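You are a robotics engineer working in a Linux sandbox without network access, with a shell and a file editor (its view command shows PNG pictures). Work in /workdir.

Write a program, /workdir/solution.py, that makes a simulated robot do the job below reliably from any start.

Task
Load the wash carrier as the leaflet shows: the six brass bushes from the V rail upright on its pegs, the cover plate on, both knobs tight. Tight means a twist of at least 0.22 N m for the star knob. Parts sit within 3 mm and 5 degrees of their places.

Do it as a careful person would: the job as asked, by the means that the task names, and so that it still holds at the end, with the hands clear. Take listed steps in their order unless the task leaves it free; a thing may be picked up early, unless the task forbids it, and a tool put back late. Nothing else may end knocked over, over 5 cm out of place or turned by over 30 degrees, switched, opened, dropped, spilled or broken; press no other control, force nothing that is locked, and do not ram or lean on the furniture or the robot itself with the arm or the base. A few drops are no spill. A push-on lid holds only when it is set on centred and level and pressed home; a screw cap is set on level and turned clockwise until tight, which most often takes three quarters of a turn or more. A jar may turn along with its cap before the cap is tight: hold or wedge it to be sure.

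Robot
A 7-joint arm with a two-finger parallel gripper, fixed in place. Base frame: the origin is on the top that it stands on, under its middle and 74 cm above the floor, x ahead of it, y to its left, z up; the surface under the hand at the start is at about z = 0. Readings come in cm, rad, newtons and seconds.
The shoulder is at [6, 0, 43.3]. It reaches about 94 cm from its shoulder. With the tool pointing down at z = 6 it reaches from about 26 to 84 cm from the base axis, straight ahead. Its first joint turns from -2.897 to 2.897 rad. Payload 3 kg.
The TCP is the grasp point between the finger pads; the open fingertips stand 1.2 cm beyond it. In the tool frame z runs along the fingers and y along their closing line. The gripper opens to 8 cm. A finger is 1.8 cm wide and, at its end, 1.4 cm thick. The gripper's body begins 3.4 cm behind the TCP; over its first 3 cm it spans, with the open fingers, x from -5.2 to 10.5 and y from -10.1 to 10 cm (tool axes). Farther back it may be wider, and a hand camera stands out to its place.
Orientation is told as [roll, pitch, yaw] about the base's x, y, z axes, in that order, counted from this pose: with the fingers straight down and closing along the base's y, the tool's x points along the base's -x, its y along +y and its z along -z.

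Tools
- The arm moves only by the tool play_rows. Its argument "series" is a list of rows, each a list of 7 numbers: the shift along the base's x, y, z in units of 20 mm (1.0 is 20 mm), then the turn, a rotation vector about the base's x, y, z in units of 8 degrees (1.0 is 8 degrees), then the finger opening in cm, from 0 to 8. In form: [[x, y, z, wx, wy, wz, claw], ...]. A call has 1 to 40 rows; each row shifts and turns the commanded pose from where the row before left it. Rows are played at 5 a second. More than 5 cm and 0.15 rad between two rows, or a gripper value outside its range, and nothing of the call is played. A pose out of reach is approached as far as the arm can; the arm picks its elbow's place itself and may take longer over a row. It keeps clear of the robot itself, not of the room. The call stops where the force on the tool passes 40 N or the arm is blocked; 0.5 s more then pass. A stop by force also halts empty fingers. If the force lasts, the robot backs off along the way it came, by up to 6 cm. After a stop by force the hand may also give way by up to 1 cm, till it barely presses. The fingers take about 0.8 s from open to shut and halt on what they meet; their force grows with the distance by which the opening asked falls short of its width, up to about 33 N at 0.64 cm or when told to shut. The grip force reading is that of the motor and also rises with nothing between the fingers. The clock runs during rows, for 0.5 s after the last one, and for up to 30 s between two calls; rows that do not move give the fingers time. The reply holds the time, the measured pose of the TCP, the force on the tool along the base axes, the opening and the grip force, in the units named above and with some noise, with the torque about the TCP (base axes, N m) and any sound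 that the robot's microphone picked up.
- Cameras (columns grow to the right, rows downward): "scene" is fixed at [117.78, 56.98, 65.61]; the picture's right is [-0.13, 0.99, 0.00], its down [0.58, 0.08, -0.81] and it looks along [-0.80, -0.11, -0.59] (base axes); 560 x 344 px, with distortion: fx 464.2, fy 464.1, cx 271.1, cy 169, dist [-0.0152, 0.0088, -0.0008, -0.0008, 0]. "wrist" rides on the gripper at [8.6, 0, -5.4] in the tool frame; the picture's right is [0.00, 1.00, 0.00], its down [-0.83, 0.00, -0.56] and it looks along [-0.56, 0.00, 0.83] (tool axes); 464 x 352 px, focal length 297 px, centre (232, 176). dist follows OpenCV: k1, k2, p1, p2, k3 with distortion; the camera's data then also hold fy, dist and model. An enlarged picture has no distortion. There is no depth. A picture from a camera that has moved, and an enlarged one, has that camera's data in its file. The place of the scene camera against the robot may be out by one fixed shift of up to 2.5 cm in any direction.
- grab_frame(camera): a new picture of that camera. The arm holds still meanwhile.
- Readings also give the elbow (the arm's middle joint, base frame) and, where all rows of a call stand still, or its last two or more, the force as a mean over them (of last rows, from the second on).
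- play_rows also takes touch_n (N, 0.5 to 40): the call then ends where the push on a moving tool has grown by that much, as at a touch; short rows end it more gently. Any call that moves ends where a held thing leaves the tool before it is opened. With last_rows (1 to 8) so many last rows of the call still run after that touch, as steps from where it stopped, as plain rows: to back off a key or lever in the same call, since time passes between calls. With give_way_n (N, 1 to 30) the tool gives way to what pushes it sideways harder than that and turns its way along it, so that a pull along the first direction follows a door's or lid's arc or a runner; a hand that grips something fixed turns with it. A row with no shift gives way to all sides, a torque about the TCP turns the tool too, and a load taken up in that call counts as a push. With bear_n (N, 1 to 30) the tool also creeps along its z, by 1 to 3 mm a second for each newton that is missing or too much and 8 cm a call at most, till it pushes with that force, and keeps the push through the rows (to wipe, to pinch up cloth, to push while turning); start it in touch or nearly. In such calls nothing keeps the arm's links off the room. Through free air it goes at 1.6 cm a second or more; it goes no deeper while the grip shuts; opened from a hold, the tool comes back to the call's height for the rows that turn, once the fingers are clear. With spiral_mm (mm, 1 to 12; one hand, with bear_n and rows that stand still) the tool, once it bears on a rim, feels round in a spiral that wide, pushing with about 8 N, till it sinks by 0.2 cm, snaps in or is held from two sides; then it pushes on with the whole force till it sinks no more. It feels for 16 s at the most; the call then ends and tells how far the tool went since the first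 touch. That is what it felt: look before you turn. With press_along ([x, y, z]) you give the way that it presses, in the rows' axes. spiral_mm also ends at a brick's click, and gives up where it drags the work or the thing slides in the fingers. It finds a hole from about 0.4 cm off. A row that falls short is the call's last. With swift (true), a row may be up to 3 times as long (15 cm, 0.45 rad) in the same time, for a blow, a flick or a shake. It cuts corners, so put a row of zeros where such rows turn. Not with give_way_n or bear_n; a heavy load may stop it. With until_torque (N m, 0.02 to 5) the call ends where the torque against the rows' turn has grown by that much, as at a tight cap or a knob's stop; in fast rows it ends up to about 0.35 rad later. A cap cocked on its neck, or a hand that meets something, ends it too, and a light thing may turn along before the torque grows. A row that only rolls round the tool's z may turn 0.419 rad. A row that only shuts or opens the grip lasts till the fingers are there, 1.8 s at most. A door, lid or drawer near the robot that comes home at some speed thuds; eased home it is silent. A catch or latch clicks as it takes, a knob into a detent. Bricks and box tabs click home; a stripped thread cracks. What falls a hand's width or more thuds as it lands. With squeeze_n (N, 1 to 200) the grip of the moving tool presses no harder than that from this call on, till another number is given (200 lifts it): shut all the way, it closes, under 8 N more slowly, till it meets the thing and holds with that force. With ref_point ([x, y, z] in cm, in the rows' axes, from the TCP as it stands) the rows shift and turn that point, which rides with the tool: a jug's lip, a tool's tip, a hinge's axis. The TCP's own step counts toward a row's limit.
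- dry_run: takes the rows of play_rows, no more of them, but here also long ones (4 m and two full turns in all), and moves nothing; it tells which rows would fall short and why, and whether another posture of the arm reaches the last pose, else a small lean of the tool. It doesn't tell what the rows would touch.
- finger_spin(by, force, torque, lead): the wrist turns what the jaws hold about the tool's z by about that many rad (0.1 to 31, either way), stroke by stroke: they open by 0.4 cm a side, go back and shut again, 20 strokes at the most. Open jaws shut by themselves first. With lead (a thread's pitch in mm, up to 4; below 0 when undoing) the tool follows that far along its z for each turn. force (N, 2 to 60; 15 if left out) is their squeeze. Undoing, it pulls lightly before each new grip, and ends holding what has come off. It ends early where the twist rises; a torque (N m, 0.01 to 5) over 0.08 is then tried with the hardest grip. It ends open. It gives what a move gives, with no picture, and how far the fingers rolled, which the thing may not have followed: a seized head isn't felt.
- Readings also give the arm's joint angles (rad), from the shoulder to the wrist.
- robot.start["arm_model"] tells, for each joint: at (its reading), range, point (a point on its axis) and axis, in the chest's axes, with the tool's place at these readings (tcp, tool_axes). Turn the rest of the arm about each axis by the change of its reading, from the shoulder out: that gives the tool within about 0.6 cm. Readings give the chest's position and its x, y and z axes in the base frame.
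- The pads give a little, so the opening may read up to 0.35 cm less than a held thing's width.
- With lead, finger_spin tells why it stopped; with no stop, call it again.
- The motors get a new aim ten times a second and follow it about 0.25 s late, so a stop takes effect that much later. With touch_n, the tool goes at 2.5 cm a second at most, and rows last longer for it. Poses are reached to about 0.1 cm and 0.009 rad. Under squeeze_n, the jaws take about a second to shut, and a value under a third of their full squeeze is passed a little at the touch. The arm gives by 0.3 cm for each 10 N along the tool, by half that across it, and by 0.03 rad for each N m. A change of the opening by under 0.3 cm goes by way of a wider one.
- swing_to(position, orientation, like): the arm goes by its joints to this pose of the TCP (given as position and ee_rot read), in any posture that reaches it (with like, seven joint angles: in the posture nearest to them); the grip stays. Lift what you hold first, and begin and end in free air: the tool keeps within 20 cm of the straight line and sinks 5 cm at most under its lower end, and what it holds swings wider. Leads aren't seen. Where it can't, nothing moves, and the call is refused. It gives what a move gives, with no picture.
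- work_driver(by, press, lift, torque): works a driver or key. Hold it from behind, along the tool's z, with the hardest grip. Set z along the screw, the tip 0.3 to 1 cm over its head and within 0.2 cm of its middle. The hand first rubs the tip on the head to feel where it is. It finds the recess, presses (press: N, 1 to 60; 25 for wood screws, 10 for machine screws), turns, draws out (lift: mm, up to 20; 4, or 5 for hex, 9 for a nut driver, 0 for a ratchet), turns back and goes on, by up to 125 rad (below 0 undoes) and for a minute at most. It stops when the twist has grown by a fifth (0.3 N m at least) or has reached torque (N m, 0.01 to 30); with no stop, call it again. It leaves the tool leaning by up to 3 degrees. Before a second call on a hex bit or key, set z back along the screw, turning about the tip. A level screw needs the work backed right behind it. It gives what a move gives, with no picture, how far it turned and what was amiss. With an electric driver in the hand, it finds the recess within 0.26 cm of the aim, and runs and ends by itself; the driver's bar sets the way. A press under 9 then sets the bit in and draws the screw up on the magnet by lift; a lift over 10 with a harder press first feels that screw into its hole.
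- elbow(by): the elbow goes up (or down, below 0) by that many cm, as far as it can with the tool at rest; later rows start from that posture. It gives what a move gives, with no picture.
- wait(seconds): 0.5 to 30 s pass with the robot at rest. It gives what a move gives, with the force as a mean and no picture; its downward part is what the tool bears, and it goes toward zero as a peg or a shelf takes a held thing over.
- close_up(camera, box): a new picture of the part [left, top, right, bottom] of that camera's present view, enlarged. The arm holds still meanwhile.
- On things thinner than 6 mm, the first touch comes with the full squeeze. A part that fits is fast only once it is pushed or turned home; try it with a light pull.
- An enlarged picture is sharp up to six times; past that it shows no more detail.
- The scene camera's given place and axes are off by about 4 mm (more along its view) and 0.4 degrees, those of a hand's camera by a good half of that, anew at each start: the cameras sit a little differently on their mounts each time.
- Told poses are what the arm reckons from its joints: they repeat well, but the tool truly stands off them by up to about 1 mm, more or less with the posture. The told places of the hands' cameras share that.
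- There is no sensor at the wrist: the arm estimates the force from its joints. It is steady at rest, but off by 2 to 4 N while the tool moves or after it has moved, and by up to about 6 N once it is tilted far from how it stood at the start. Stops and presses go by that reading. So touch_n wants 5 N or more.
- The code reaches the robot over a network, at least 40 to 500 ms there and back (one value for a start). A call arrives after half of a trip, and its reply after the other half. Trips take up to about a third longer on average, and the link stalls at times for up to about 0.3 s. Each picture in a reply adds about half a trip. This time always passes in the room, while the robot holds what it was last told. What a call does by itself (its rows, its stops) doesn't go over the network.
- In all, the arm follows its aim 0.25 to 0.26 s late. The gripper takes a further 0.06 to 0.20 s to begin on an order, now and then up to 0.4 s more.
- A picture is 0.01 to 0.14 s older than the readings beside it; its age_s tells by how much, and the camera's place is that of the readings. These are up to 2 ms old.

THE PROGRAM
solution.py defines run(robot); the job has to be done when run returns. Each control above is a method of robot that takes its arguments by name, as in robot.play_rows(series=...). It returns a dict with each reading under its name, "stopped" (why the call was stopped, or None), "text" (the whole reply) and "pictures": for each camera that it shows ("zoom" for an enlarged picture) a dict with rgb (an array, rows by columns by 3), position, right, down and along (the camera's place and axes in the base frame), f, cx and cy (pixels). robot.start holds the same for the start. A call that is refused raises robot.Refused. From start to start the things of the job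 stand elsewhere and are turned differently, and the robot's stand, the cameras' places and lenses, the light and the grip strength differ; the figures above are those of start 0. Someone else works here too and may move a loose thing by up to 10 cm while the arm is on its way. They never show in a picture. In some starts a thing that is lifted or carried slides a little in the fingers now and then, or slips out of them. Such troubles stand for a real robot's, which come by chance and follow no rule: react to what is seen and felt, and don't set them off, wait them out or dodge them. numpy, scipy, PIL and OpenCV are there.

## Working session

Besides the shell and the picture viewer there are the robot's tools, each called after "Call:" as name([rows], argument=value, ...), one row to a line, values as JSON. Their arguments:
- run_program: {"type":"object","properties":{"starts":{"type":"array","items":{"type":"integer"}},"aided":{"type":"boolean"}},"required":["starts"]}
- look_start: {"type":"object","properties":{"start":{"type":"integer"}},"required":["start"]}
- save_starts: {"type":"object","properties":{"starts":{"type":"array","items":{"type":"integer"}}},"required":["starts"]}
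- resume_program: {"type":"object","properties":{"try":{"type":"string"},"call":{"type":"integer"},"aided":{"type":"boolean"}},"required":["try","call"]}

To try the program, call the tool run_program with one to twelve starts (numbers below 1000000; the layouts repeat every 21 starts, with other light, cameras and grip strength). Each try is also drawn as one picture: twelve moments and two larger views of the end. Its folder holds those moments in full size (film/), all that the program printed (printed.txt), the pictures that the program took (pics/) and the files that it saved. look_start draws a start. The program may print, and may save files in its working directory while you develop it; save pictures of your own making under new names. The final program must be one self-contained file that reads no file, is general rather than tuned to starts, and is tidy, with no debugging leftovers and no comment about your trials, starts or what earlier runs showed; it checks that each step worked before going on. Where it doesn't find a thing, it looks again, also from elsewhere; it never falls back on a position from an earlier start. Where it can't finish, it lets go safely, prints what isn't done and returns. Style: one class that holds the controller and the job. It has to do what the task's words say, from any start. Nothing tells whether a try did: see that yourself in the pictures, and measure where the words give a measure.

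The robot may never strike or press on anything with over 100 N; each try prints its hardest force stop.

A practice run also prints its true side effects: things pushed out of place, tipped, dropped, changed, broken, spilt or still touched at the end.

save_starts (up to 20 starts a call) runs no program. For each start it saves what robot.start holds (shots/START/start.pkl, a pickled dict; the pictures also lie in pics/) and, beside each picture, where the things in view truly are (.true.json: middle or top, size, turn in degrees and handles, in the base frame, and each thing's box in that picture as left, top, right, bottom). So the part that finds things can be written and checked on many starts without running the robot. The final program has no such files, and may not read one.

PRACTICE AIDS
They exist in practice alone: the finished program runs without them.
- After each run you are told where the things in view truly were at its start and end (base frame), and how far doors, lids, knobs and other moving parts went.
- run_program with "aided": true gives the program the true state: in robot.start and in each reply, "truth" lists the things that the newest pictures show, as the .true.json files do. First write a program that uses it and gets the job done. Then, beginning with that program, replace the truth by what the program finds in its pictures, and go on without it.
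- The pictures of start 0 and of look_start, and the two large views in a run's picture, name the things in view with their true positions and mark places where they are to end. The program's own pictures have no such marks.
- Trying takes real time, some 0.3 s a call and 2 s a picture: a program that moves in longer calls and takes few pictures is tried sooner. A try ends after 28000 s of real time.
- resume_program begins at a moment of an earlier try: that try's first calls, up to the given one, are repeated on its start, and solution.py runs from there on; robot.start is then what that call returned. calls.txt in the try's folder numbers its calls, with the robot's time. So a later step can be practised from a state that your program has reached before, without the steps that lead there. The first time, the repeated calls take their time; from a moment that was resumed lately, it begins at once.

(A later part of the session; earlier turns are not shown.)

View /workdir/tmp/s.png

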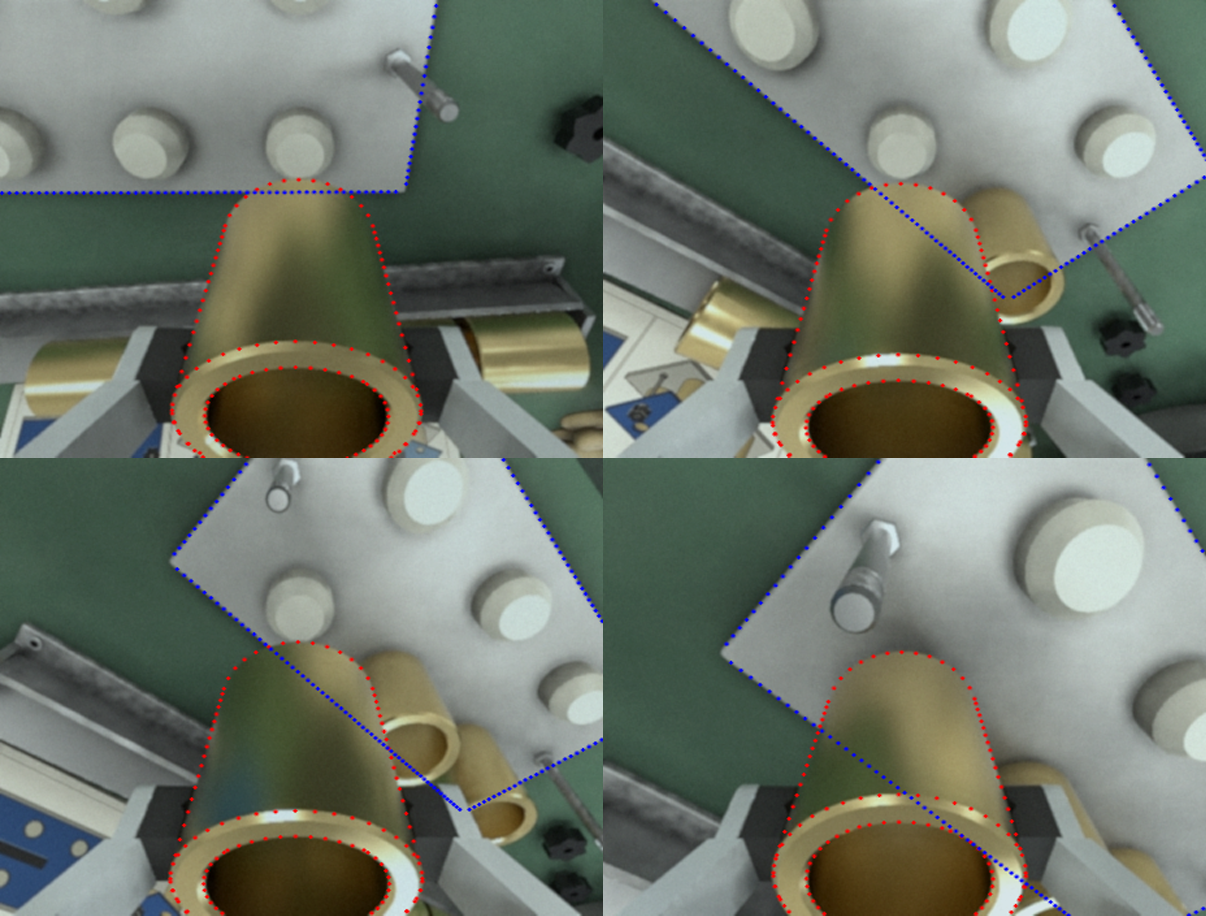

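```bash
cd /workdir && cmp solution.py old/final_036.py && wc -l src/* solution.py && cat src/40_job*
```

```text
   260 src/00_head.py
   380 src/10_arm.py
   320 src/20_vision.py
   294 src/30_find.py
   215 src/40_job.py
   162 src/41_cover.py
   234 src/42_knob.py
    63 src/49_work.py
     4 src/90_run.py
   117 src/dev_tail.py
  1932 solution.py
  3981 total

    # ------------------------------------------------------------------ holding things

    def take(self, name, position, up=UP, slack=0.5):
        """Shuts the fingers on a thing, which they centre and square, and checks by their gap that they hold it."""
        self.grip(0)
        self.need(abs(self.gap - WIDTH[name]) < slack, f'the fingers did not shut properly on the {name}')
        up = unit(self.tool[:3, :3].T @ up * (1, 0, 1))
        self.holding = name
        self.hold(pose(place(inverse(self.tool), position) * (1, 0, 1), np.c_[np.cross((0, 1, 0), up), (0, 1, 0), up]))

    def hold(self, held):
        """Notes the pose of the thing in the hand, in the tool's axes."""
        self.held, self.load = held, place(held, SURFACE[self.holding])

    def held_solid(self):
        return post(self.tool @ self.held, (0, 0), *BODY[self.holding])

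    def release(self, opening):
        self.holding, self.held, self.load = None, None, np.zeros((0, 3))
        self.grip(opening)

    def measure_held(self):
        """Corrects by a picture where the thing sits between the pads, if it is recognised."""
        if self.holding == 'knob':
            parts, doubt = self.knob_parts(), (0.2, 0.03, 0.15, 0, 0, 0.2)
            view = self.close_up(place(self.tool @ self.held, STAR_MIDDLE), 3.0)
            across_sight = unit(np.cross((0, 1, 0), self.camera_on_tool[:3, 3]))
            slides = np.array([pose(across_sight * way) for way in span(1.0, 0.04)])
            guesses = [slides @ self.held @ flat(0, 0, yaw) for yaw in span(30, 5) * DEG]
        else:
            if self.holding == 'bush':
                wall = (self.flank_outline, None) if abs(self.held[2, 2]) > 0.93 else (self.bore_outline, blueness)
                parts, doubt = [(self.rim_outline, shine), wall], (0.3, 0.03, 0.3, 0.01, 0.1, 0)
            else:
                parts, doubt = [(self.cover_outline, blueness)], (0.3, 0.05, 0.3, 0.03, 0.1, 0.02)
            view, slides = self.picture(), spread(pose(), span(1.0, 0.1), [0], span(1.0, 0.2))
            guesses = [pose(rotation=turn((0, 1, 0), pitch)) @ slides @ self.held for pitch in span(0.5, 0.05)]
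        thing, score = max((self.best_of([view], parts, self.tool @ frames, 0.12, 20.0) for frames in guesses),
                           key=lambda found: found[1])
        thing, share = self.fit([view], parts, thing, doubt, (0.15, 0.1))
        if self.holding == 'knob':
            thing = thing @ flat(0, 0, -yaw_of(inverse(self.tool @ self.held) @ thing))
        if score > 0.4 and share > 0.3:
            self.hold(inverse(self.tool) @ thing)

    def lower(self, target, careful, beyond=0.0, speed=2.5):
        """Goes down to a pose, the last cm by touch; gives how far above it the tool stopped."""
        if self.tool[2, 3] - target[2, 3] > careful + 0.5 or apart(self.tool, shifted(target, UP * careful))[1] > 0.02:
            self.need(self.move(shifted(target, UP * careful), speed=7.0, touch_n=20), 'the way down was not free')
        self.move(shifted(target, -UP * beyond), speed=speed, touch_n=TOUCH)
        return self.tool[2, 3] - target[2, 3]

    def set_down(self, goal, careful):
        """Lowers the thing in the hand to a pose; gives how far above it the thing stopped."""
        if self.lower(goal @ inverse(self.held), careful, 0.2) > 0.3:
            self.measure_held()
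        return (self.tool @ self.held)[2, 3] - goal[2, 3]

    def press_home(self, force, search_mm):
        """Bears down on the thing in the hand, feeling round for the way in, till it sinks no more."""
        self.play([[0.0] * 6 + [self.opening]] * 2, bear_n=force, spiral_mm=search_mm, press_along=[0, 0, -1])

    def is_bare(self, view, spot, radius):
        """Whether a picture shows nothing but the mat round a spot, as far as the thing in the hand lets it."""
        points = np.vstack([ring(share * radius, 0.0, 24, spot) for share in (0.3, 0.7, 1.1)])
        pixels = self.project(view, points)
        seen = self.sample(self.uncovered(view, [self.held_solid()]), pixels) > 0.99
        return (self.sample(greenness(view['rgb']), pixels)[seen] < 0.06).sum() < 6

    def standing_option(self, spot, cost, heading):
        """How to stand the thing in the hand on a spot and let go; round a bush the hand then comes upright.

        Where the hand can't lean far enough, the thing is set on its edge, from which it settles by itself. A knob that
        won't settle upright needs room for another grip from the other side.
        """
        radius, lean = BODY[self.holding][0], np.arctan2(self.held[0, 2], -self.held[2, 2])
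        short = lean - np.clip(lean, -29 * DEG, MOST_LEAN[self.holding])
        goal = resting(self.holding, flat(*spot, heading) @ pose((-radius, 0, 0), turn((0, 1, 0), -short))
                       @ pose((radius, 0, -BODY[self.holding][1])))
        down = goal @ inverse(self.held)
        if self.holding == 'bush':
            upright = tool_pose((*spot, GRIP_HEIGHT['bush']), heading)
            away = [down @ pose((0, 0, -0.5 - 5 * abs(short))), upright, shifted(upright, UP * 9)]
        else:
            away = [down @ pose((0, 0, -3)), shifted(down @ pose((0, 0, -3)), UP * 9)]
            if abs(short) > 35 * DEG:
                away.append(tool_pose((*down[:2, 3], 2.5), self.heading(down), (30 if lean > 0 else -42) * DEG))
        return {'cost': cost, 'place': (spot, cost, heading), 'goal': goal,
                'poses': [shifted(down, UP * 9), down, *away]}

    def stand(self, spots):
        """Stands the bush or knob in the hand on one of the spots, as upright as it can, and lets go."""
        name, radius = self.holding, BODY[self.holding][0]
        everywhere = [(spot, cost, heading) for spot, cost in spots for heading in np.arange(16) * np.pi / 8]
        for _ in range(5):
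            for places in (self.good_places if name == 'bush' else [], everywhere):
                plans = self.plans([self.standing_option(*one) for one in places], OPENING[name], ('table',))
                if plans and plans[0]['cost'] < 8:
                    break
            self.good_places = [plan['place'] for plan in plans[:16] if name == 'bush']
            plan = self.go(plans)
            self.need(plan, f'there is no place to stand the {name}')
            spot, before = plan['place'][0], self.held
            self.measure_held()
            if not self.is_bare(self.view if name == 'bush' else self.picture(), spot, radius):
                everywhere = [one for one in everywhere if np.linalg.norm(one[0] - spot) > 2 * radius + 2]
                self.good_places = []
            elif apart(before, self.held)[1] < 6 * DEG:
                break
        plan = self.standing_option(*plan['place'])
        self.need(self.set_down(plan['goal'], 2.5) < 0.7, f'something is in the way of standing the {name}')
        back = self.tool @ inverse(plan['poses'][1]) @ plan['poses'][2]
        if name == 'knob':
            self.release(WIDTH[name] + 0.6)
            self.note(self.robot.wait(seconds=1.0))
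        self.release(OPENING[name])
        if name == 'bush':
            self.bushes.insert(0, flat(*spot, plan['place'][2], BUSH_LENGTH / 2))
            self.need(self.move(back, plan['poses'][3]), 'the hand did not come upright')
        else:
            self.knobs.insert(0, plan['goal'])
            self.move(back, plan['poses'][3], speed=6.0)

    # ------------------------------------------------------------------ the bushes

    def load_bush(self, peg):
        self.need(self.bushes, 'a bush is missing')
        if tilt_of(self.bushes[0]) > 45 * DEG:
            self.pick_lying_bush()
            self.stand(self.free_spots(BUSH_RADIUS))
        else:
            self.reach_standing_bush()
        bush = self.find_rim(self.picture(), self.bushes[0], 1.5, 0.55)
        self.need(bush is not None, 'the bush does not stand where it was put')
        grasp = tool_pose(bush[:3, 3] + UP * (GRIP_HEIGHT['bush'] - BUSH_LENGTH / 2), self.heading(self.tool))
        if apart(self.tool, grasp)[0] > 0.2:
            self.move(grasp, speed=2.5, touch_n=TOUCH)
        self.take('bush', bush[:3, 3])
        self.bushes.pop(0)
        self.move(shifted(grasp, UP * 9))
        self.set_on_peg(peg)

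    @staticmethod
    def heading(tool):
        return np.arctan2(-tool[0, 1], tool[1, 1])

    def find_rim(self, view, bush, reach, least=0.4):
        """The pose of an upright bush within some distance of where it is expected, or None."""
        parts = [(self.rim_outline, shine), (self.rim_outline, None)]
        steps = span(reach, max(0.1, reach / 15))
        bush, score = self.best_of([view], parts, spread(bush, steps, steps), 0.2)
        return self.fit([view], parts[:1], bush, (0.5, 0.5, 0, 0, 0, 0), (0.25, 0.15))[0] if score > least else None

    def pick_lying_bush(self):
        """Grips the next bush from one end, leaning along it, so that it can be turned upright."""
        options = []
        for bush in self.bushes[0] @ np.array([pose(), pose(rotation=turn((0, 1, 0), np.pi))]):
            axis = bush[:3, 2]
            for lean, roll in itertools.product((30, 26, 22, 18), (0, -7, 7, -14, 14)):
                grasp = tool_pose(bush[:3, 3] + axis + UP * (0.15 + abs(roll) * 0.01), np.arctan2(-axis[1], -axis[0]),
                                  lean * DEG, roll * DEG) @ pose((0, 0, -0.3))
                options.append({'cost': (30 - lean) * 0.12 + abs(roll) * 0.1, 'bush': bush,
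                                'poses': [shifted(grasp, UP * 9), grasp]})
        self.open_to(8.0)
        plan = self.go(self.plans(options, 8.0, ('bush',)))
        self.need(plan, 'the next bush is out of reach')
        view, parts = self.picture(), [(self.rim_outline, None), (self.flank_outline, goldness)]
        bush, score = self.best_of([view], parts, spread(plan['bush'], span(0.5, 0.1), [0], span(1.5, 0.1)), 0.15)
        self.need(score > 0.45, 'the next bush is not where it was')
        bush, _ = self.fit([view], parts, bush, (0.3, 0.05, 1, 0, 0, 0), (0.2, 0.15))
        shift = (bush[:3, 3] - plan['bush'][:3, 3]) * (1, 1, 0)
        above, grasp = (shifted(one, shift) for one in plan['poses'])
        self.need(self.lower(grasp, 3.5) < 0.4, 'the fingers met something beside the bush')
        self.take('bush', plan['bush'][:3, 3] + shift, bush[:3, 2])
        self.bushes.pop(0)
        self.move(above, speed=7.0)

    def reach_standing_bush(self):
        """Lowers the open hand round the next bush, which stands upright."""
        top = self.bushes[0][:3, 3] + UP * (GRIP_HEIGHT['bush'] - BUSH_LENGTH / 2)
        self.open_to(OPENING['bush'])
        plan = self.go(self.plans([{'cost': 0, 'poses': [tool_pose(top + UP * 8, heading), tool_pose(top, heading)]}
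                                   for heading in np.arange(16) * np.pi / 8], self.opening, ('bush',)))
        self.need(plan, 'a standing bush is out of reach')
        bush = self.find_rim(self.picture(), self.bushes[0], 1.5, 0.55)
        self.need(bush is not None, 'the standing bush is not where it was')
        grasp, self.bushes[0] = shifted(plan['poses'][1], bush[:3, 3] - self.bushes[0][:3, 3]), bush
        self.need(self.lower(grasp, 3.5) < 0.4, 'the fingers met something beside the bush')

    def set_on_peg(self, peg):
        """Lowers the upright bush in the hand onto a peg and checks that it sits there."""
        def tool_at(heading):
            return self.seat(peg) @ flat(0, 0, heading) @ inverse(self.held)

        options = [{'cost': cost, 'heading': heading, 'poses': [shifted(tool_at(heading), UP * rise), tool_at(heading)]}
                   for heading in np.arange(8) * np.pi / 4 for rise, cost in ((11, 0), (8.5, 1))]
        plan = self.go(self.plans(options, OPENING['peg'], ('pegs',)))
        self.need(plan, 'the next peg is out of reach')
        self.measure_held()
        self.need(self.fit_carrier([self.view], hidden_by=[self.held_solid()])
                  or any(self.find_rim(self.view, self.seat(other), 0.3) is not None for other in self.filled),
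                  'the carrier is not where it was')
        too_high = self.set_down(self.seat(peg) @ flat(0, 0, plan['heading']), 3.8)
        if too_high > 1.3:
            self.move(shifted(self.tool, UP * 7))
        self.need(too_high <= 1.3, 'the bush does not go onto its peg')
        self.release(OPENING['peg'])
        self.move(shifted(self.tool, UP * 8))
        self.need(self.find_rim(self.picture(), self.seat(peg), 0.3) is not None, 'the bush does not sit on its peg')
        self.filled.append(peg)

    def open_to(self, opening):
        if abs(self.opening - opening) > 0.05:
            self.grip(opening)
```

```bash
cd /workdir && cat src/00_head* src/10_arm* src/49_work* src/90_run*
```

```text
"""Loads the wash carrier: six bushes upright on its pegs, the cover plate on, both star knobs tight.

Lengths are in cm and angles in rad. A pose is a 4 x 4 matrix in the robot's base frame.
"""
import collections
import contextlib
import copy
import functools
import itertools

import cv2
import numpy as np
from scipy import ndimage
from scipy.optimize import least_squares
from scipy.spatial.transform import Rotation

UP = np.array([0.0, 0.0, 1.0])
TOOL_DOWN = np.diag([-1.0, 1.0, -1.0])
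DEG = np.pi / 180

BUSH_RADIUS, BUSH_BORE, BUSH_LENGTH, BUSH_PITCH, BUSH_CHAMFER = 2.72, 2.02, 6.7, 7.6, 0.13
RAIL_AXIS_HEIGHT, RAIL_HALF_LENGTH, WALL_DISTANCE = 5.95, 24.2, 36.0
CARRIER_HALF, CARRIER_TOP = (15.5, 8.0), 1.4
PEGS = np.array([[x, y] for y in (4.3, -4.3) for x in (-8.6, 0.0, 8.6)])
PEG_TOP, PEG_RADIUS = 3.6, 2.0
STUDS = np.array([[-13.8, 0.0], [13.8, 0.0]])
STUD_TOP, STUD_RADIUS, THREAD_PITCH = 10.3, 0.4, 0.125
COVER_HALF, COVER_THICKNESS, COVER_HOLE = (15.54, 7.335), 0.74, 1.46
COVER_SEAT = CARRIER_TOP + BUSH_LENGTH
KNOB_SEAT, KNOB_START = COVER_SEAT + 0.65, STUD_TOP - 0.78
HANDLE_HALF, HANDLE_MIDDLE, HANDLE_TOP = (4.8, 0.8), 3.7, 4.4
KNOB_RADIUS, KNOB_HOLE, KNOB_HEIGHT, KNOB_PROFILE = 1.9, 0.41, 2.2, (1.9, 1.68, 1.42, 1.68)
HUB_RADIUS, HUB_LENGTH, STAR_MIDDLE = 0.92, 0.8, np.array([0.0, 0.0, 1.5])
LEAFLET_HALF_WIDTH, LEAFLET_LENGTH, LEAFLET_LEAN = 21.0, 30.6, 30 * DEG

STAND_MIDDLE, STAND_HALF, REACH, LONGEST_STRETCH = (-3.5, 5.0), 18.5, 88.0, 71.2
TOUCH, TWIST = 13.0, 0.35
WIDTH = {'bush': 5.35, 'cover': 1.6, 'knob': 3.5}
OPENING = {'bush': 7.5, 'peg': 6.6, 'cover': 4.5, 'knob': 5.6, 'holes': 7.2}
LEANS = np.array([0, 8, -8, 16, -16, 23, -23, 30, -30, -36, -42, -47]) * DEG
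MOST_LEAN = {'bush': 66 * DEG, 'knob': 46 * DEG}
GRIP_HEIGHT = {'bush': BUSH_LENGTH - 1.3, 'knob': 2.1}
BODY = {'bush': (BUSH_RADIUS, -BUSH_LENGTH / 2, BUSH_LENGTH / 2), 'knob': (KNOB_RADIUS, 0.0, KNOB_HEIGHT)}

MAT_COLOUR = np.array([83.0, 110.0, 92.0], np.float32)
CELL = 0.5
CHART = np.stack(np.meshgrid(np.arange(-50, 125, CELL), np.arange(-115, 115, CELL), 0.0, indexing='ij'), -1)[:, :, 0]


def turn(axis, angle):
    """The rotation matrix for an angle about an axis."""
    return Rotation.from_rotvec(unit(axis) * angle).as_matrix()


def unit(vector):
    vector = np.asarray(vector, float)
    return vector / np.linalg.norm(vector, axis=-1, keepdims=True)


def pose(position=(0, 0, 0), rotation=np.eye(3)):
    result = np.eye(4)
    result[:3, :3], result[:3, 3] = rotation, position
    return result


def flat(x, y, yaw, z=0.0):
    """The pose of something that stands level."""
    return pose((x, y, z), turn(UP, yaw))


def tool_pose(position, heading, lean=0.0, roll=0.0):
    """A tool pose: fingers leaning toward `heading`, the camera behind them, rolled about that direction."""
    return pose(position, turn(UP, heading) @ turn((1, 0, 0), roll) @ turn((0, 1, 0), -lean) @ TOOL_DOWN)


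def level(frame, z=0.0):
    """The level pose at a frame's place and heading."""
    return flat(*frame[:2, 3], yaw_of(frame), z)


def lying(x, y, yaw, z):
    """The pose of a bush whose axis, its z, lies level along a heading."""
    return flat(x, y, yaw, z) @ pose(rotation=np.array([[0.0, 0, 1], [1, 0, 0], [0, 1, 0]]))


def shifted(frame, by):
    return pose(frame[:3, 3] + by, frame[:3, :3])


def place(frame, points):
    """Points given in a frame, in the axes that the frame is given in."""
    return np.asarray(points, float) @ frame[:3, :3].T + frame[:3, 3]


def inverse(frame):
    return pose(-frame[:3, :3].T @ frame[:3, 3], frame[:3, :3].T)


def yaw_of(frame):
    return np.arctan2(frame[1, 0], frame[0, 0])


def wrap(angle, period=2 * np.pi):
    return (angle + period / 2) % period - period / 2


def tilt_of(frame):
    return np.arccos(np.clip(frame[2, 2], -1, 1))


def between(start, end, share):
    """The pose at a share of the straight way between two poses."""
    way = Rotation.from_matrix(end[:3, :3] @ start[:3, :3].T).as_rotvec()
    return pose(start[:3, 3] + share * (end[:3, 3] - start[:3, 3]),
                Rotation.from_rotvec(way * share).as_matrix() @ start[:3, :3])


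def apart(start, end):
    """The distance and the angle between two poses."""
    return (np.linalg.norm(end[:3, 3] - start[:3, 3]),
            Rotation.from_matrix(end[:3, :3] @ start[:3, :3].T).magnitude())


def shell(low, high, step=0.7):
    """Points on the surface of a box."""
    axes = [np.linspace(a, b, max(2, int(np.ceil((b - a) / step)) + 1)) for a, b in zip(low, high)]
    grid = np.stack(np.meshgrid(*axes, indexing='ij'), -1).reshape(-1, 3)
    return grid[(np.isclose(grid, low) | np.isclose(grid, high)).any(1)]


def ring(radius, z=0.0, count=24, centre=(0, 0)):
    angles = np.arange(count) * 2 * np.pi / count
    return np.c_[centre[0] + radius * np.cos(angles), centre[1] + radius * np.sin(angles), np.full(count, z)]


def block(frame, low, high):
    """A box as a solid: its pose, its half sizes and the radius that rounds its outline."""
    low, high = np.array(low, float), np.array(high, float)
    return frame @ pose((low + high) / 2), (high - low) / 2, 0.0


def post(frame, centre, radius, bottom, top):
    """A cylinder along a frame's z as a solid."""
    return frame @ pose((*centre, (bottom + top) / 2)), np.array([0, 0, (top - bottom) / 2]), radius


def corners_of(solid):
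    """Points whose convex hull holds a solid."""
    frame, half, radius = solid
    return place(frame, (shell(-half, half, 999)[:, None] + ring(radius * 1.08, 0, 8)).reshape(-1, 3))


def distance_to(solids, points):
    """The distance of each point from the nearest solid; below zero inside one."""
    nearest = np.full(points.shape[:-1], 99.0, np.float32)
    points = points.astype(np.float32)
    for frame, half, radius in solids:
        frame = frame.astype(np.float32)
        beyond = np.abs((points - frame[:3, 3]) @ frame[:3, :3]) - half.astype(np.float32)
        x, y, z = beyond[..., 0], beyond[..., 1], beyond[..., 2]
        side = np.hypot(np.maximum(x, 0), np.maximum(y, 0)) + np.minimum(np.maximum(x, y), 0) - np.float32(radius)
        nearest = np.minimum(nearest, np.hypot(np.maximum(side, 0), np.maximum(z, 0))
                             + np.minimum(np.maximum(side, z), 0))
    return nearest


def circle_edge(radius, z, centre=(0, 0), count=32, hole=False):
    """Edge points round a circle; each row holds a point, the edge's direction and the way out of the material."""
    outward = ring(1.0, 0.0, count)
    return np.c_[ring(radius, z, count, centre), np.cross(UP, outward), -outward if hole else outward]


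def polygon_edge(corners, z, step, trim):
    """Edge points along a polygon whose corners run anticlockwise."""
    corners = np.c_[corners, np.full(len(corners), z)]
    rows = []
    for a, b in zip(corners, np.roll(corners, -1, 0)):
        along = unit(b - a)
        points = np.linspace(a + trim * along, b - trim * along, max(2, int(np.linalg.norm(b - a) / step)))
        rows.append(np.c_[points, np.tile(np.r_[along, np.cross(along, UP)], (len(points), 1))])
    return np.vstack(rows)


def rectangle(half):
    return np.array([[-1, -1], [1, -1], [1, 1], [-1, 1]]) * half


def nudge(values):
    """The small motion for a shift and a rotation vector."""
    return pose(values[:3], Rotation.from_rotvec(values[3:6]).as_matrix())


def spread(frame, *steps):
    """Poses about a frame: all combinations of the shifts along and the turns about its axes."""
    steps = steps + ((0.0,),) * (6 - len(steps))
    values = np.stack(np.meshgrid(*steps, indexing='ij'), -1).reshape(-1, 6)
    motions = np.tile(np.eye(4), (len(values), 1, 1))
    motions[:, :3, :3], motions[:, :3, 3] = Rotation.from_rotvec(values[:, 3:]).as_matrix(), values[:, :3]
    return frame @ motions


def span(reach, step):
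    """Evenly spaced values from -reach to reach."""
    return np.linspace(-reach, reach, 2 * int(round(reach / step)) + 1)


def ramp(values, low, high):
    return np.clip((values - low) / (high - low), 0, 1)


def whiteness(rgb):
    return np.minimum(rgb[..., 0], rgb[..., 2])


def brightness(rgb):
    return rgb[..., 1]


def blueness(rgb):
    return rgb[..., 2] - rgb[..., 0]


def goldness(rgb):
    return 1.5 * rgb[..., 0] - rgb[..., 2]


def shine(rgb):
    """High on polished brass, also where it glares white."""
    return rgb[..., 1] + np.maximum(rgb[..., 0] - rgb[..., 2], 0)


def greenness(rgb):
    return (rgb[..., 1] - (rgb[..., 0] + rgb[..., 2]) / 2) / (rgb[..., 1] + 10)


def colour_classes(rgb):
    """For each kind of surface, how much each pixel looks like it, from 0 to 1."""
    rgb = cv2.GaussianBlur(rgb, (0, 0), 0.8)
    red, green, blue = np.moveaxis(rgb, 2, 0)
    tint, greenish = (red - blue) / (np.maximum(red, blue) + 10), ramp(greenness(rgb), 0.07, 0.13)
    neutral = ramp(np.abs(tint), 0.24, 0.16)
    return {'mat': greenish * ramp(np.abs(tint + 0.09), 0.25, 0.17) * ramp(green, 45, 65),
            'white': (1 - greenish) * neutral * ramp(whiteness(rgb), 105, 130),
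            'dark': (1 - greenish) * neutral * ramp(green, 135, 115),
            'blue': ramp(-tint, 0.28, 0.4) * ramp(blue, 60, 90),
            'brass': ramp(tint, 0.06, 0.16) * ramp(red, 85, 115) * ramp(red - green, -25, -10)
            * ramp(green - blue, 10, 20)}


STAR = ring(1.0) * np.tile(KNOB_PROFILE, 6)[:, None]
SURFACE = {'cover': shell((*np.negative(COVER_HALF), 0), (*COVER_HALF, COVER_THICKNESS), 1.5),
           'bush': np.vstack([ring(BUSH_RADIUS, z, 12) for z in span(BUSH_LENGTH / 2, 1.7)]),
           'knob': np.vstack([ring(HUB_RADIUS, 0.0, 12), ring(1.8, HUB_LENGTH, 12), ring(1.8, KNOB_HEIGHT, 12)])}


def resting(name, frame, floor=0.0):
    """A thing's pose, raised or lowered till its lowest point is at the floor's height."""
    return shifted(frame, UP * (floor - place(frame, SURFACE[name])[:, 2].min()))


class CarrierLoader:
    """The controller and the job."""

    def __init__(self, robot):
        self.robot = robot
        self.load_arm_model(robot.start)
        self.opening = 8.0
        self.holding, self.held, self.load = None, None, np.zeros((0, 3))
        self.note(robot.start)
        self.gain, self.mount, self.calibrated = np.ones(3, np.float32), np.eye(4), False
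        self.view = self.as_view(robot.start['pictures']['wrist'])
        self.camera_on_tool = inverse(self.tool) @ self.view['told']
        self.rail = self.carrier = self.cover = self.leaflet = None
        self.bushes, self.knobs, self.clutter, self.false_knobs = [], [], None, []
        self.mat = self.bench = None
        self.filled, self.knobs_on, self.stud_axes, self.good_places = [], [], {}, []
        self.aim, self.failed_poses, self.dice = self.tool, [], np.random.default_rng(0)
        self.parking_tries, self.cover_on, self.tight = {0: 3, len(PEGS): 3}, False, False

    # ------------------------------------------------------------------ the arm's model

    def load_arm_model(self, start):
        model = start['arm_model']
        chest = pose(start['chest position'], np.array(start['chest axes']).T)
        self.model_angles = np.array(model['at'])
        self.low, self.high = np.array(model['range']).T
        self.joint_points = place(chest, model['point'])
        self.joint_axes = unit(np.array(model['axis']) @ chest[:3, :3].T)
        self.model_tool = chest @ pose(model['tcp'], Rotation.from_matrix(np.array(model['tool_axes']).T).as_matrix())
        self.shoulder = self.joint_points[0]
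        self.wrist_on_tool = place(inverse(self.model_tool), self.joint_points[4])
        camera = pose((9.4, 0, -6.8), turn((0, 1, 0), -34 * DEG))
        self.hand_body = np.vstack([
            shell((-1.9, -10.1, -5.0), (1.9, 10.1, -3.4)), shell((-2.8, -10.2, -11.5), (2.8, 10.2, -6.5), 1.5),
            shell((-5.3, -2.2, -8.3), (-2.9, 2.2, -4.4)), place(camera, shell((-1.3,) * 3, (1.3,) * 3)),
            np.linspace((3, 0, -9), (8, 0, -7), 6), shell((-4.3, -9.3, -15.5), (4.3, 0, -11.5), 2.0),
            ring(4.6, -11.4, 16)])

    def chain(self, postures):
        """For each posture: the tool's pose, a point on each joint's axis, and the axes."""
        count = len(postures)
        rotation, offset = np.tile(np.eye(3), (count, 1, 1)), np.zeros((count, 3))
        points, axes = np.empty((count, 7, 3)), np.empty((count, 7, 3))
        for joint, (point, axis) in enumerate(zip(self.joint_points, self.joint_axes)):
            points[:, joint], axes[:, joint] = rotation @ point + offset, rotation @ axis
            angle = (postures[:, joint] - self.model_angles[joint])[:, None, None]
            cross = np.cross(np.eye(3), axis)
            rotation = rotation @ (np.eye(3) + np.sin(angle) * cross + (1 - np.cos(angle)) * (cross @ cross))
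            offset = points[:, joint] - rotation @ point
        moved = np.tile(np.eye(4), (count, 1, 1))
        moved[:, :3, :3], moved[:, :3, 3] = rotation, offset
        return moved @ self.model_tool, points, axes

    def solve(self, targets, seeds, rounds=40, relax=True):
        """Postures for the target poses, each found from its seed, and which of them get there."""
        postures = np.array(seeds, float)
        middle, half = (self.high + self.low) / 2, (self.high - self.low) / 2
        for step in range(rounds + 1):
            tools, points, axes = self.chain(postures)
            error = np.c_[(targets[:, :3, 3] - tools[:, :3, 3]) / 30,
                          Rotation.from_matrix(targets[:, :3, :3] @ tools[:, :3, :3].transpose(0, 2, 1)).as_rotvec()]
            if step == rounds:
                return postures, np.abs(error).max(1) < 1e-3
            rates = np.concatenate([np.cross(axes, tools[:, None, :3, 3] - points) / 30, axes], 2)
            damped = rates @ np.linalg.inv(rates.transpose(0, 2, 1) @ rates + 2e-3 * np.eye(6))
            change = (damped @ error[..., None])[..., 0]
            if relax and step < rounds - 8:
                wish = -np.sign(postures - middle) * np.maximum(np.abs(postures - middle) - (half - 0.45), 0)
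                wish[:, 2] -= 0.15 * postures[:, 2]
                change += wish - (damped @ (rates.transpose(0, 2, 1) @ wish[..., None]))[..., 0]
            change *= np.minimum(1, 0.4 / (np.abs(change).max(1, keepdims=True) + 1e-9))
            postures = np.clip(postures + change, self.low + 0.03, self.high - 0.03)

    def seeds(self, target):
        """Some postures from which to look for a way to reach a pose."""
        offset = target[:3, 3] - self.shoulder
        bearing = np.arctan2(offset[1], offset[0])
        twist = wrap(bearing - np.arctan2(-target[0, 1], target[1, 1]) + 0.8) - 0.8
        reach = np.clip((np.hypot(*offset[:2]) - 30) / 50, 0, 1)
        plain = np.array([bearing, 0.2 + reach, 0, 2.6 - 1.6 * reach, 0, 0.6, twist])
        found = [self.joints, plain]
        for side in (-1, 1):
            for roll in (1.3, 2.4):
                seed = plain + side * np.array([-0.3, 0, 0.3, 0, roll, 0, 0])
                seed[6] = wrap(twist - side * roll + 0.8) - 0.8
< truncated lines 346-429 >
...ay, along), axis=-1) - np.hypot(*self.wrist_on_tool[:2])
        return np.hypot(aside, (way * along).sum(-1))

    def strain(self, postures):
        """A cost for postures near the joints' ends or full stretch, with the elbow aside or the wrist turned over."""
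        margin = np.minimum(postures - self.low, self.high - postures)
        return (12 * (np.maximum(0.35 - margin, 0) ** 2).sum(1) + 0.4 * postures[:, 2] ** 2
                + 3 * np.maximum(0.9 - postures[:, 3], 0) + 5 * np.maximum(0.25 - postures[:, 5], 0)
                + 1.5 * np.maximum(np.abs(postures[:, 4]) - 1.6, 0))

    # ------------------------------------------------------------------ planning

    def plans(self, options, opening, without=(), load=None, least=0.15, keep=60):
        """The options that the arm can carry out, the best first.

        An option is a dict with its 'cost' and its 'poses': the first is where the arm swings to, the others follow
        in straight lines. Each plan gains 'posture' (at the first pose) and 'room'. An option costs more if one like it
        has ended in a setback.
        """
        if not options:
            return []
        solids, all_solids = self.solids(without), self.solids({'bush', 'knob'}.intersection(without))
        ways = np.array([[between(a, b, share) for a, b in zip(option['poses'], option['poses'][1:])
                          for share in (0.0, 0.45, 0.75)] + [option['poses'][-1]] for option in options])
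        count, length = ways.shape[:2]
        tips = self.fingers(opening) if load is None else np.vstack([self.fingers(opening), load])
        tip_room = self.room(ways.reshape(-1, 4, 4), tips, solids).reshape(count, length).min(1)
        body_room = self.room(ways[:, -1], self.hand_body, all_solids)
        good = np.flatnonzero(np.minimum(tip_room, body_room) > least)
        if len(good):
            body_room[good] = self.room(ways[good].reshape(-1, 4, 4), self.hand_body,
                                        all_solids).reshape(-1, length).min(1)
        room = np.minimum(tip_room, body_room)
        costs = (np.array([option['cost'] for option in options]) + 4 * np.maximum(0.8 - tip_room, 0)
                 + 3 * np.maximum(1.2 - body_room, 0))
        for failed in self.failed_poses:
            costs += 1.5 * (np.abs(ways[:, -1] - failed)[:, :3] < (0.3, 0.3, 0.3, 3.0)).all((1, 2))
        order = [index for index in np.argsort(costs) if room[index] > least]
        found = []
        for first in range(0, len(order), keep):
            batch = order[first:first + keep]
            seeds = np.array([self.seeds(ways[index, -1]) for index in batch])
            owner = np.repeat(batch, seeds.shape[1])
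            postures, reached = self.solve(ways[owner, -1], seeds.reshape(-1, 7))
            owner, postures = owner[reached], postures[reached]
            strain = np.zeros(len(owner))
            for step in range(length - 1, -1, -1):
                if not len(owner):
                    break
                postures, reached = self.solve(ways[owner, step], postures, 10, relax=False)
                clear = self.arm_room(postures, all_solids)
                strain = np.maximum(strain, self.strain(postures) + 0.7 * np.maximum(4 - clear, 0))
                reached &= clear > 1.0
                owner, postures, strain = owner[reached], postures[reached], strain[reached]
            total = costs[owner] + strain + 0.25 * np.linalg.norm(postures - self.joints, axis=1)
            for index in set(owner):
                best = np.flatnonzero(owner == index)[total[owner == index].argmin()]
                found.append({**options[index], 'posture': postures[best], 'room': room[index], 'cost': total[best]})
            if found and first + keep < len(order):
                if min(plan['cost'] for plan in found) < costs[order[first + keep]] + 1:
                    break
        return sorted(found, key=lambda plan: plan['cost'])

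    def swing_is_clear(self, start, end, solids, points, tight_ends):
        """Whether the arm can go from one posture to another by its joints.

        The ends that are marked as tight may lie nearer to things than the rest of the way.
        """
        postures = np.linspace(start, end, int(np.abs(end - start).max() / 0.05) + 4)
        tools = self.chain(postures)[0]
        ends = tools[[0, -1], :3, 3]
        distances = np.linalg.norm(tools[:, None, :3, 3] - np.linspace(*ends, 30), axis=2)
        if distances.min(1).max() > 17 or tools[:, 2, 3].min() < ends[:, 2].min() - 4:
            return False
        for room, wanted in ((self.arm_room(postures, solids), 2.0), (self.room(tools, points, solids), 3.0)):
            for index in np.array([0, -1])[list(tight_ends)]:
                wanted = np.minimum(wanted, room[index] - 0.3 + 0.08 * distances[:, index])
            if (room < wanted).any():
                return False
        return True

    def route(self, goal):
        """The postures by way of which the arm gets to a posture, or None."""
        solids = self.solids()
        points = np.vstack([self.hand_body[::3], self.fingers(self.opening)[::3], self.load])
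        if self.swing_is_clear(self.joints, goal, solids, points, (True, True)):
            return [goal]
        for find_stops, least in ((self.raised_stops, 1.0), (self.scattered_stops, 3.0)):
            stops = find_stops(np.array([self.joints, goal]))
            free = (self.arm_room(stops, solids) > 2) & (self.room(self.chain(stops)[0], points, solids) > least)
            way = self.way_through([self.joints, goal, *stops[free][:30]], solids, points)
            if way:
                return way
        return None

    def raised_stops(self, ends):
        """Postures above two postures and above the one midway between them."""
        stops, postures = [], np.vstack([ends, ends.mean(0)])
        for posture, tool in zip(postures, self.chain(postures)[0]):
            outward = unit((tool[:3, 3] - self.shoulder) * (1, 1, 0))
            radius = np.hypot(*(tool[:3, 3] - self.shoulder)[:2])
            for rise in (0, 6, 13, 22):
                target = shifted(tool, UP * rise + outward * np.clip(50 - radius, -rise, rise))
                stop, reached = self.solve(target[None], posture[None], 20, relax=False)
                stops += list(stop[reached])
            bearing = np.arctan2(outward[1], outward[0])
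            twist = np.clip(posture[4] + posture[6], self.low[6] + 0.2, self.high[6] - 0.2)
            stops += [np.array([bearing, -0.1, 0, 2.2, *wrist])
                      for wrist in ((0, 1.0, posture[6]), (0, 0.3, twist), posture[4:] * (1, 0.3, 1))]
        return np.array(stops)

    def scattered_stops(self, ends):
        """Postures strewn about the straight way between two postures."""
        shares = self.dice.uniform(-0.1, 1.1, (400, 1)).clip(0, 1)
        offsets = self.dice.normal(0, (0.3, 0.25, 0.2, 0.25, 0.5, 0.4, 0.7), (400, 7))
        return np.clip(ends[0] + shares * (ends[1] - ends[0]) + offsets, self.low + 0.1, self.high - 0.1)

    def way_through(self, nodes, solids, points):
        """The shortest chain of clear swings that leads from the first of some postures to the second, or None."""
        queue, done = [(0.0, [0])], set()
        while queue:
            queue.sort(key=lambda item: item[0] + np.abs(nodes[item[1][-1]] - nodes[1]).max())
            cost, way = queue.pop(0)
            last = way[-1]
            if last in done or (last and not self.swing_is_clear(nodes[way[-2]], nodes[last], solids, points,
                                                                 (way[-2] == 0, last == 1))):
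                continue
            if last == 1:
                return [nodes[index] for index in way[1:]]
            done.add(last)
            queue += [(cost + 0.6 + np.abs(nodes[last] - node).max(), way + [index])
                      for index, node in enumerate(nodes) if index not in done]
        return None

    # ------------------------------------------------------------------ moving

    def note(self, reply):
        """Takes over the readings of a reply."""
        self.tool = pose(reply['position'], Rotation.from_euler('xyz', reply['ee_rot']).as_matrix() @ TOOL_DOWN)
        self.joints = np.array(reply['joint angles'])
        self.gap = reply['finger_gap']
        self.stopped = reply['stopped']
        if self.holding and self.gap < 0.35 * WIDTH[self.holding]:
            lost, self.holding, self.held, self.load = self.holding, None, None, np.zeros((0, 3))
            raise RuntimeError(f'the {lost} slipped out of the fingers')

    def swing(self, goal):
        """Swings to a posture through free air, by rows where the robot won't swing; tells whether it got there."""
        for stop in self.route(goal) or []:
            way = self.chain(np.linspace(self.joints, stop, int(np.abs(stop - self.joints).max() / 0.4) + 3))[0]
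            angles = Rotation.from_matrix(way[-1, :3, :3] @ TOOL_DOWN).as_euler('xyz')
            try:
                self.note(self.robot.swing_to(position=way[-1, :3, 3].tolist(), orientation=angles.tolist(),
                                              like=stop.tolist()))
            except self.robot.Refused:
                if not self.in_reach(way[1:]):
                    return False
                self.move(*way[1:], speed=15.0)
            self.need(not self.stopped, f'a swing was stopped ({self.stopped})')
        distance, angle = apart(self.tool, self.chain(goal[None])[0][0])
        return distance < 1.0 and angle < 0.05

    def in_reach(self, poses):
        """Whether the robot agrees to go through the poses from where it stands."""
        return 'would fall short' not in self.robot.dry_run(series=self.rows(poses, 25.0, 1.5)[:40])['text']

    def rows(self, poses, speed=10.0, spin=0.55):
        """Rows that lead through poses in straight lines, at a speed in cm/s and a rate of turn in rad/s."""
        rows, last = [], self.tool
        for target in poses:
            distance, angle = apart(last, target)
            count = int(np.ceil(5 * max(distance / speed, angle / spin, 0.01)))
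            shift = (target[:3, 3] - last[:3, 3]) / 2
            twist = Rotation.from_matrix(target[:3, :3] @ last[:3, :3].T).as_rotvec() / (8 * DEG)
            shares = np.r_[0.4, np.ones(count - 1), 0.6] if count > 1 else np.ones(1)
            rows += [[*(shift * share).tolist(), *(twist * share).tolist(), self.opening]
                     for share in shares / shares.sum()]
            last = target
        return rows

    def play(self, rows, **options):
        """Plays rows; tells whether all of them ran."""
        for first in range(0, len(rows), 40):
            self.note(self.robot.play_rows(series=rows[first:first + 40], **options))
            if self.stopped:
                return False
        return True

    def move(self, *poses, speed=10.0, spin=0.55, **options):
        """Moves in straight lines; tells whether the tool got to the last pose."""
        ran = self.play(self.rows(poses, speed, spin), **options)
        distance, angle = apart(self.tool, poses[-1])
        return ran and distance < 0.5 and angle < 0.04

    def grip(self, opening):
        self.opening = float(opening)
        self.play([[0.0] * 6 + [self.opening]])

    def go(self, plans):
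        """Swings to the first plan's start from which the robot agrees to do the rest; gives that plan or None."""
        for plan in plans[:12]:
            if self.swing(plan['posture']) and (len(plan['poses']) == 1 or self.in_reach(plan['poses'][1:])):
                self.aim = plan['poses'][-1]
                return plan
        return None

    @staticmethod
    def need(condition, setback):
        """Ends the present step with a setback unless the condition holds."""
        if not condition:
            raise RuntimeError(setback)


    # ------------------------------------------------------------------ the job

    def work(self):
        """Does the job; after a setback it lets go, looks afresh and goes on from what it sees."""
        setbacks = collections.Counter()
        while max(setbacks.values(), default=0) < 8:
            try:
                self.survey()
                while not self.tight:
                    self.next_step()
                print('Done: the bushes stand on their pegs, the cover is on and both knobs are tight.')
                return
            except (RuntimeError, ValueError, self.robot.Refused) as setback:
                print(f'Setback: {setback}.')
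                setbacks[self.still_to_do()] += 1
                self.failed_poses.append(self.aim)
                self.let_go()
        print(f'Not done: {self.still_to_do()}.')

    def next_step(self):
        pegs = [peg for peg in range(len(PEGS)) if peg not in self.filled]
        studs = [stud for stud in range(len(STUDS)) if stud not in self.knobs_on]
        if self.parking_tries.get(len(self.filled)) and not self.cover_on:
            self.park_knobs()
        elif pegs:
            self.load_bush(pegs[0])
        elif not self.cover_on:
            self.put_cover_on()
        elif studs:
            self.put_knob_on(studs[0])
        else:
            self.tighten_knobs()

    def still_to_do(self):
        return (f'{len(PEGS) - len(self.filled)} bushes to load, {"" if self.cover_on else "the cover to put on, "}'
                f'{len(STUDS) - len(self.knobs_on)} knobs to put on, the knobs to tighten')

    def let_go(self):
        """Puts down what is in the hand, on a free place or else straight below, and lifts the open hand clear."""
        for way in (self.put_back, self.put_down_here):
            with contextlib.suppress(RuntimeError, ValueError, self.robot.Refused):
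                if self.holding:
                    way()
        with contextlib.suppress(self.robot.Refused):
            self.holding = None
            self.release(min(max(self.opening, self.gap + 1.5), 8.0))
            self.move(shifted(self.tool, UP * np.clip(30 - self.tool[2, 3], 0, 10)), speed=6.0, touch_n=20)

    def put_back(self):
        if self.holding != 'cover':
            self.move(shifted(self.tool, UP * np.clip(20 - self.tool[2, 3], 0, 8)), speed=6.0, touch_n=20)
            self.stand(self.free_spots(BODY[self.holding][0]))
            return
        down = level(self.cover, self.cover[2, 3]) @ inverse(self.held)
        rise = COVER_SEAT + 6 - (self.tool @ self.held)[2, 3]
        self.need(self.move(shifted(self.tool, UP * rise), shifted(down, UP * (COVER_SEAT + 6 - self.cover[2, 3])),
                            speed=8.0), 'the cover could not be carried back')
        self.put_down_here()

    def put_down_here(self):
        self.move(shifted(self.tool, -UP * (place(self.tool, self.load)[:, 2].min() + 0.2)), speed=2.5, touch_n=TOUCH)
        self.release(OPENING[self.holding])


def run(robot):
    CarrierLoader(robot).work()
```

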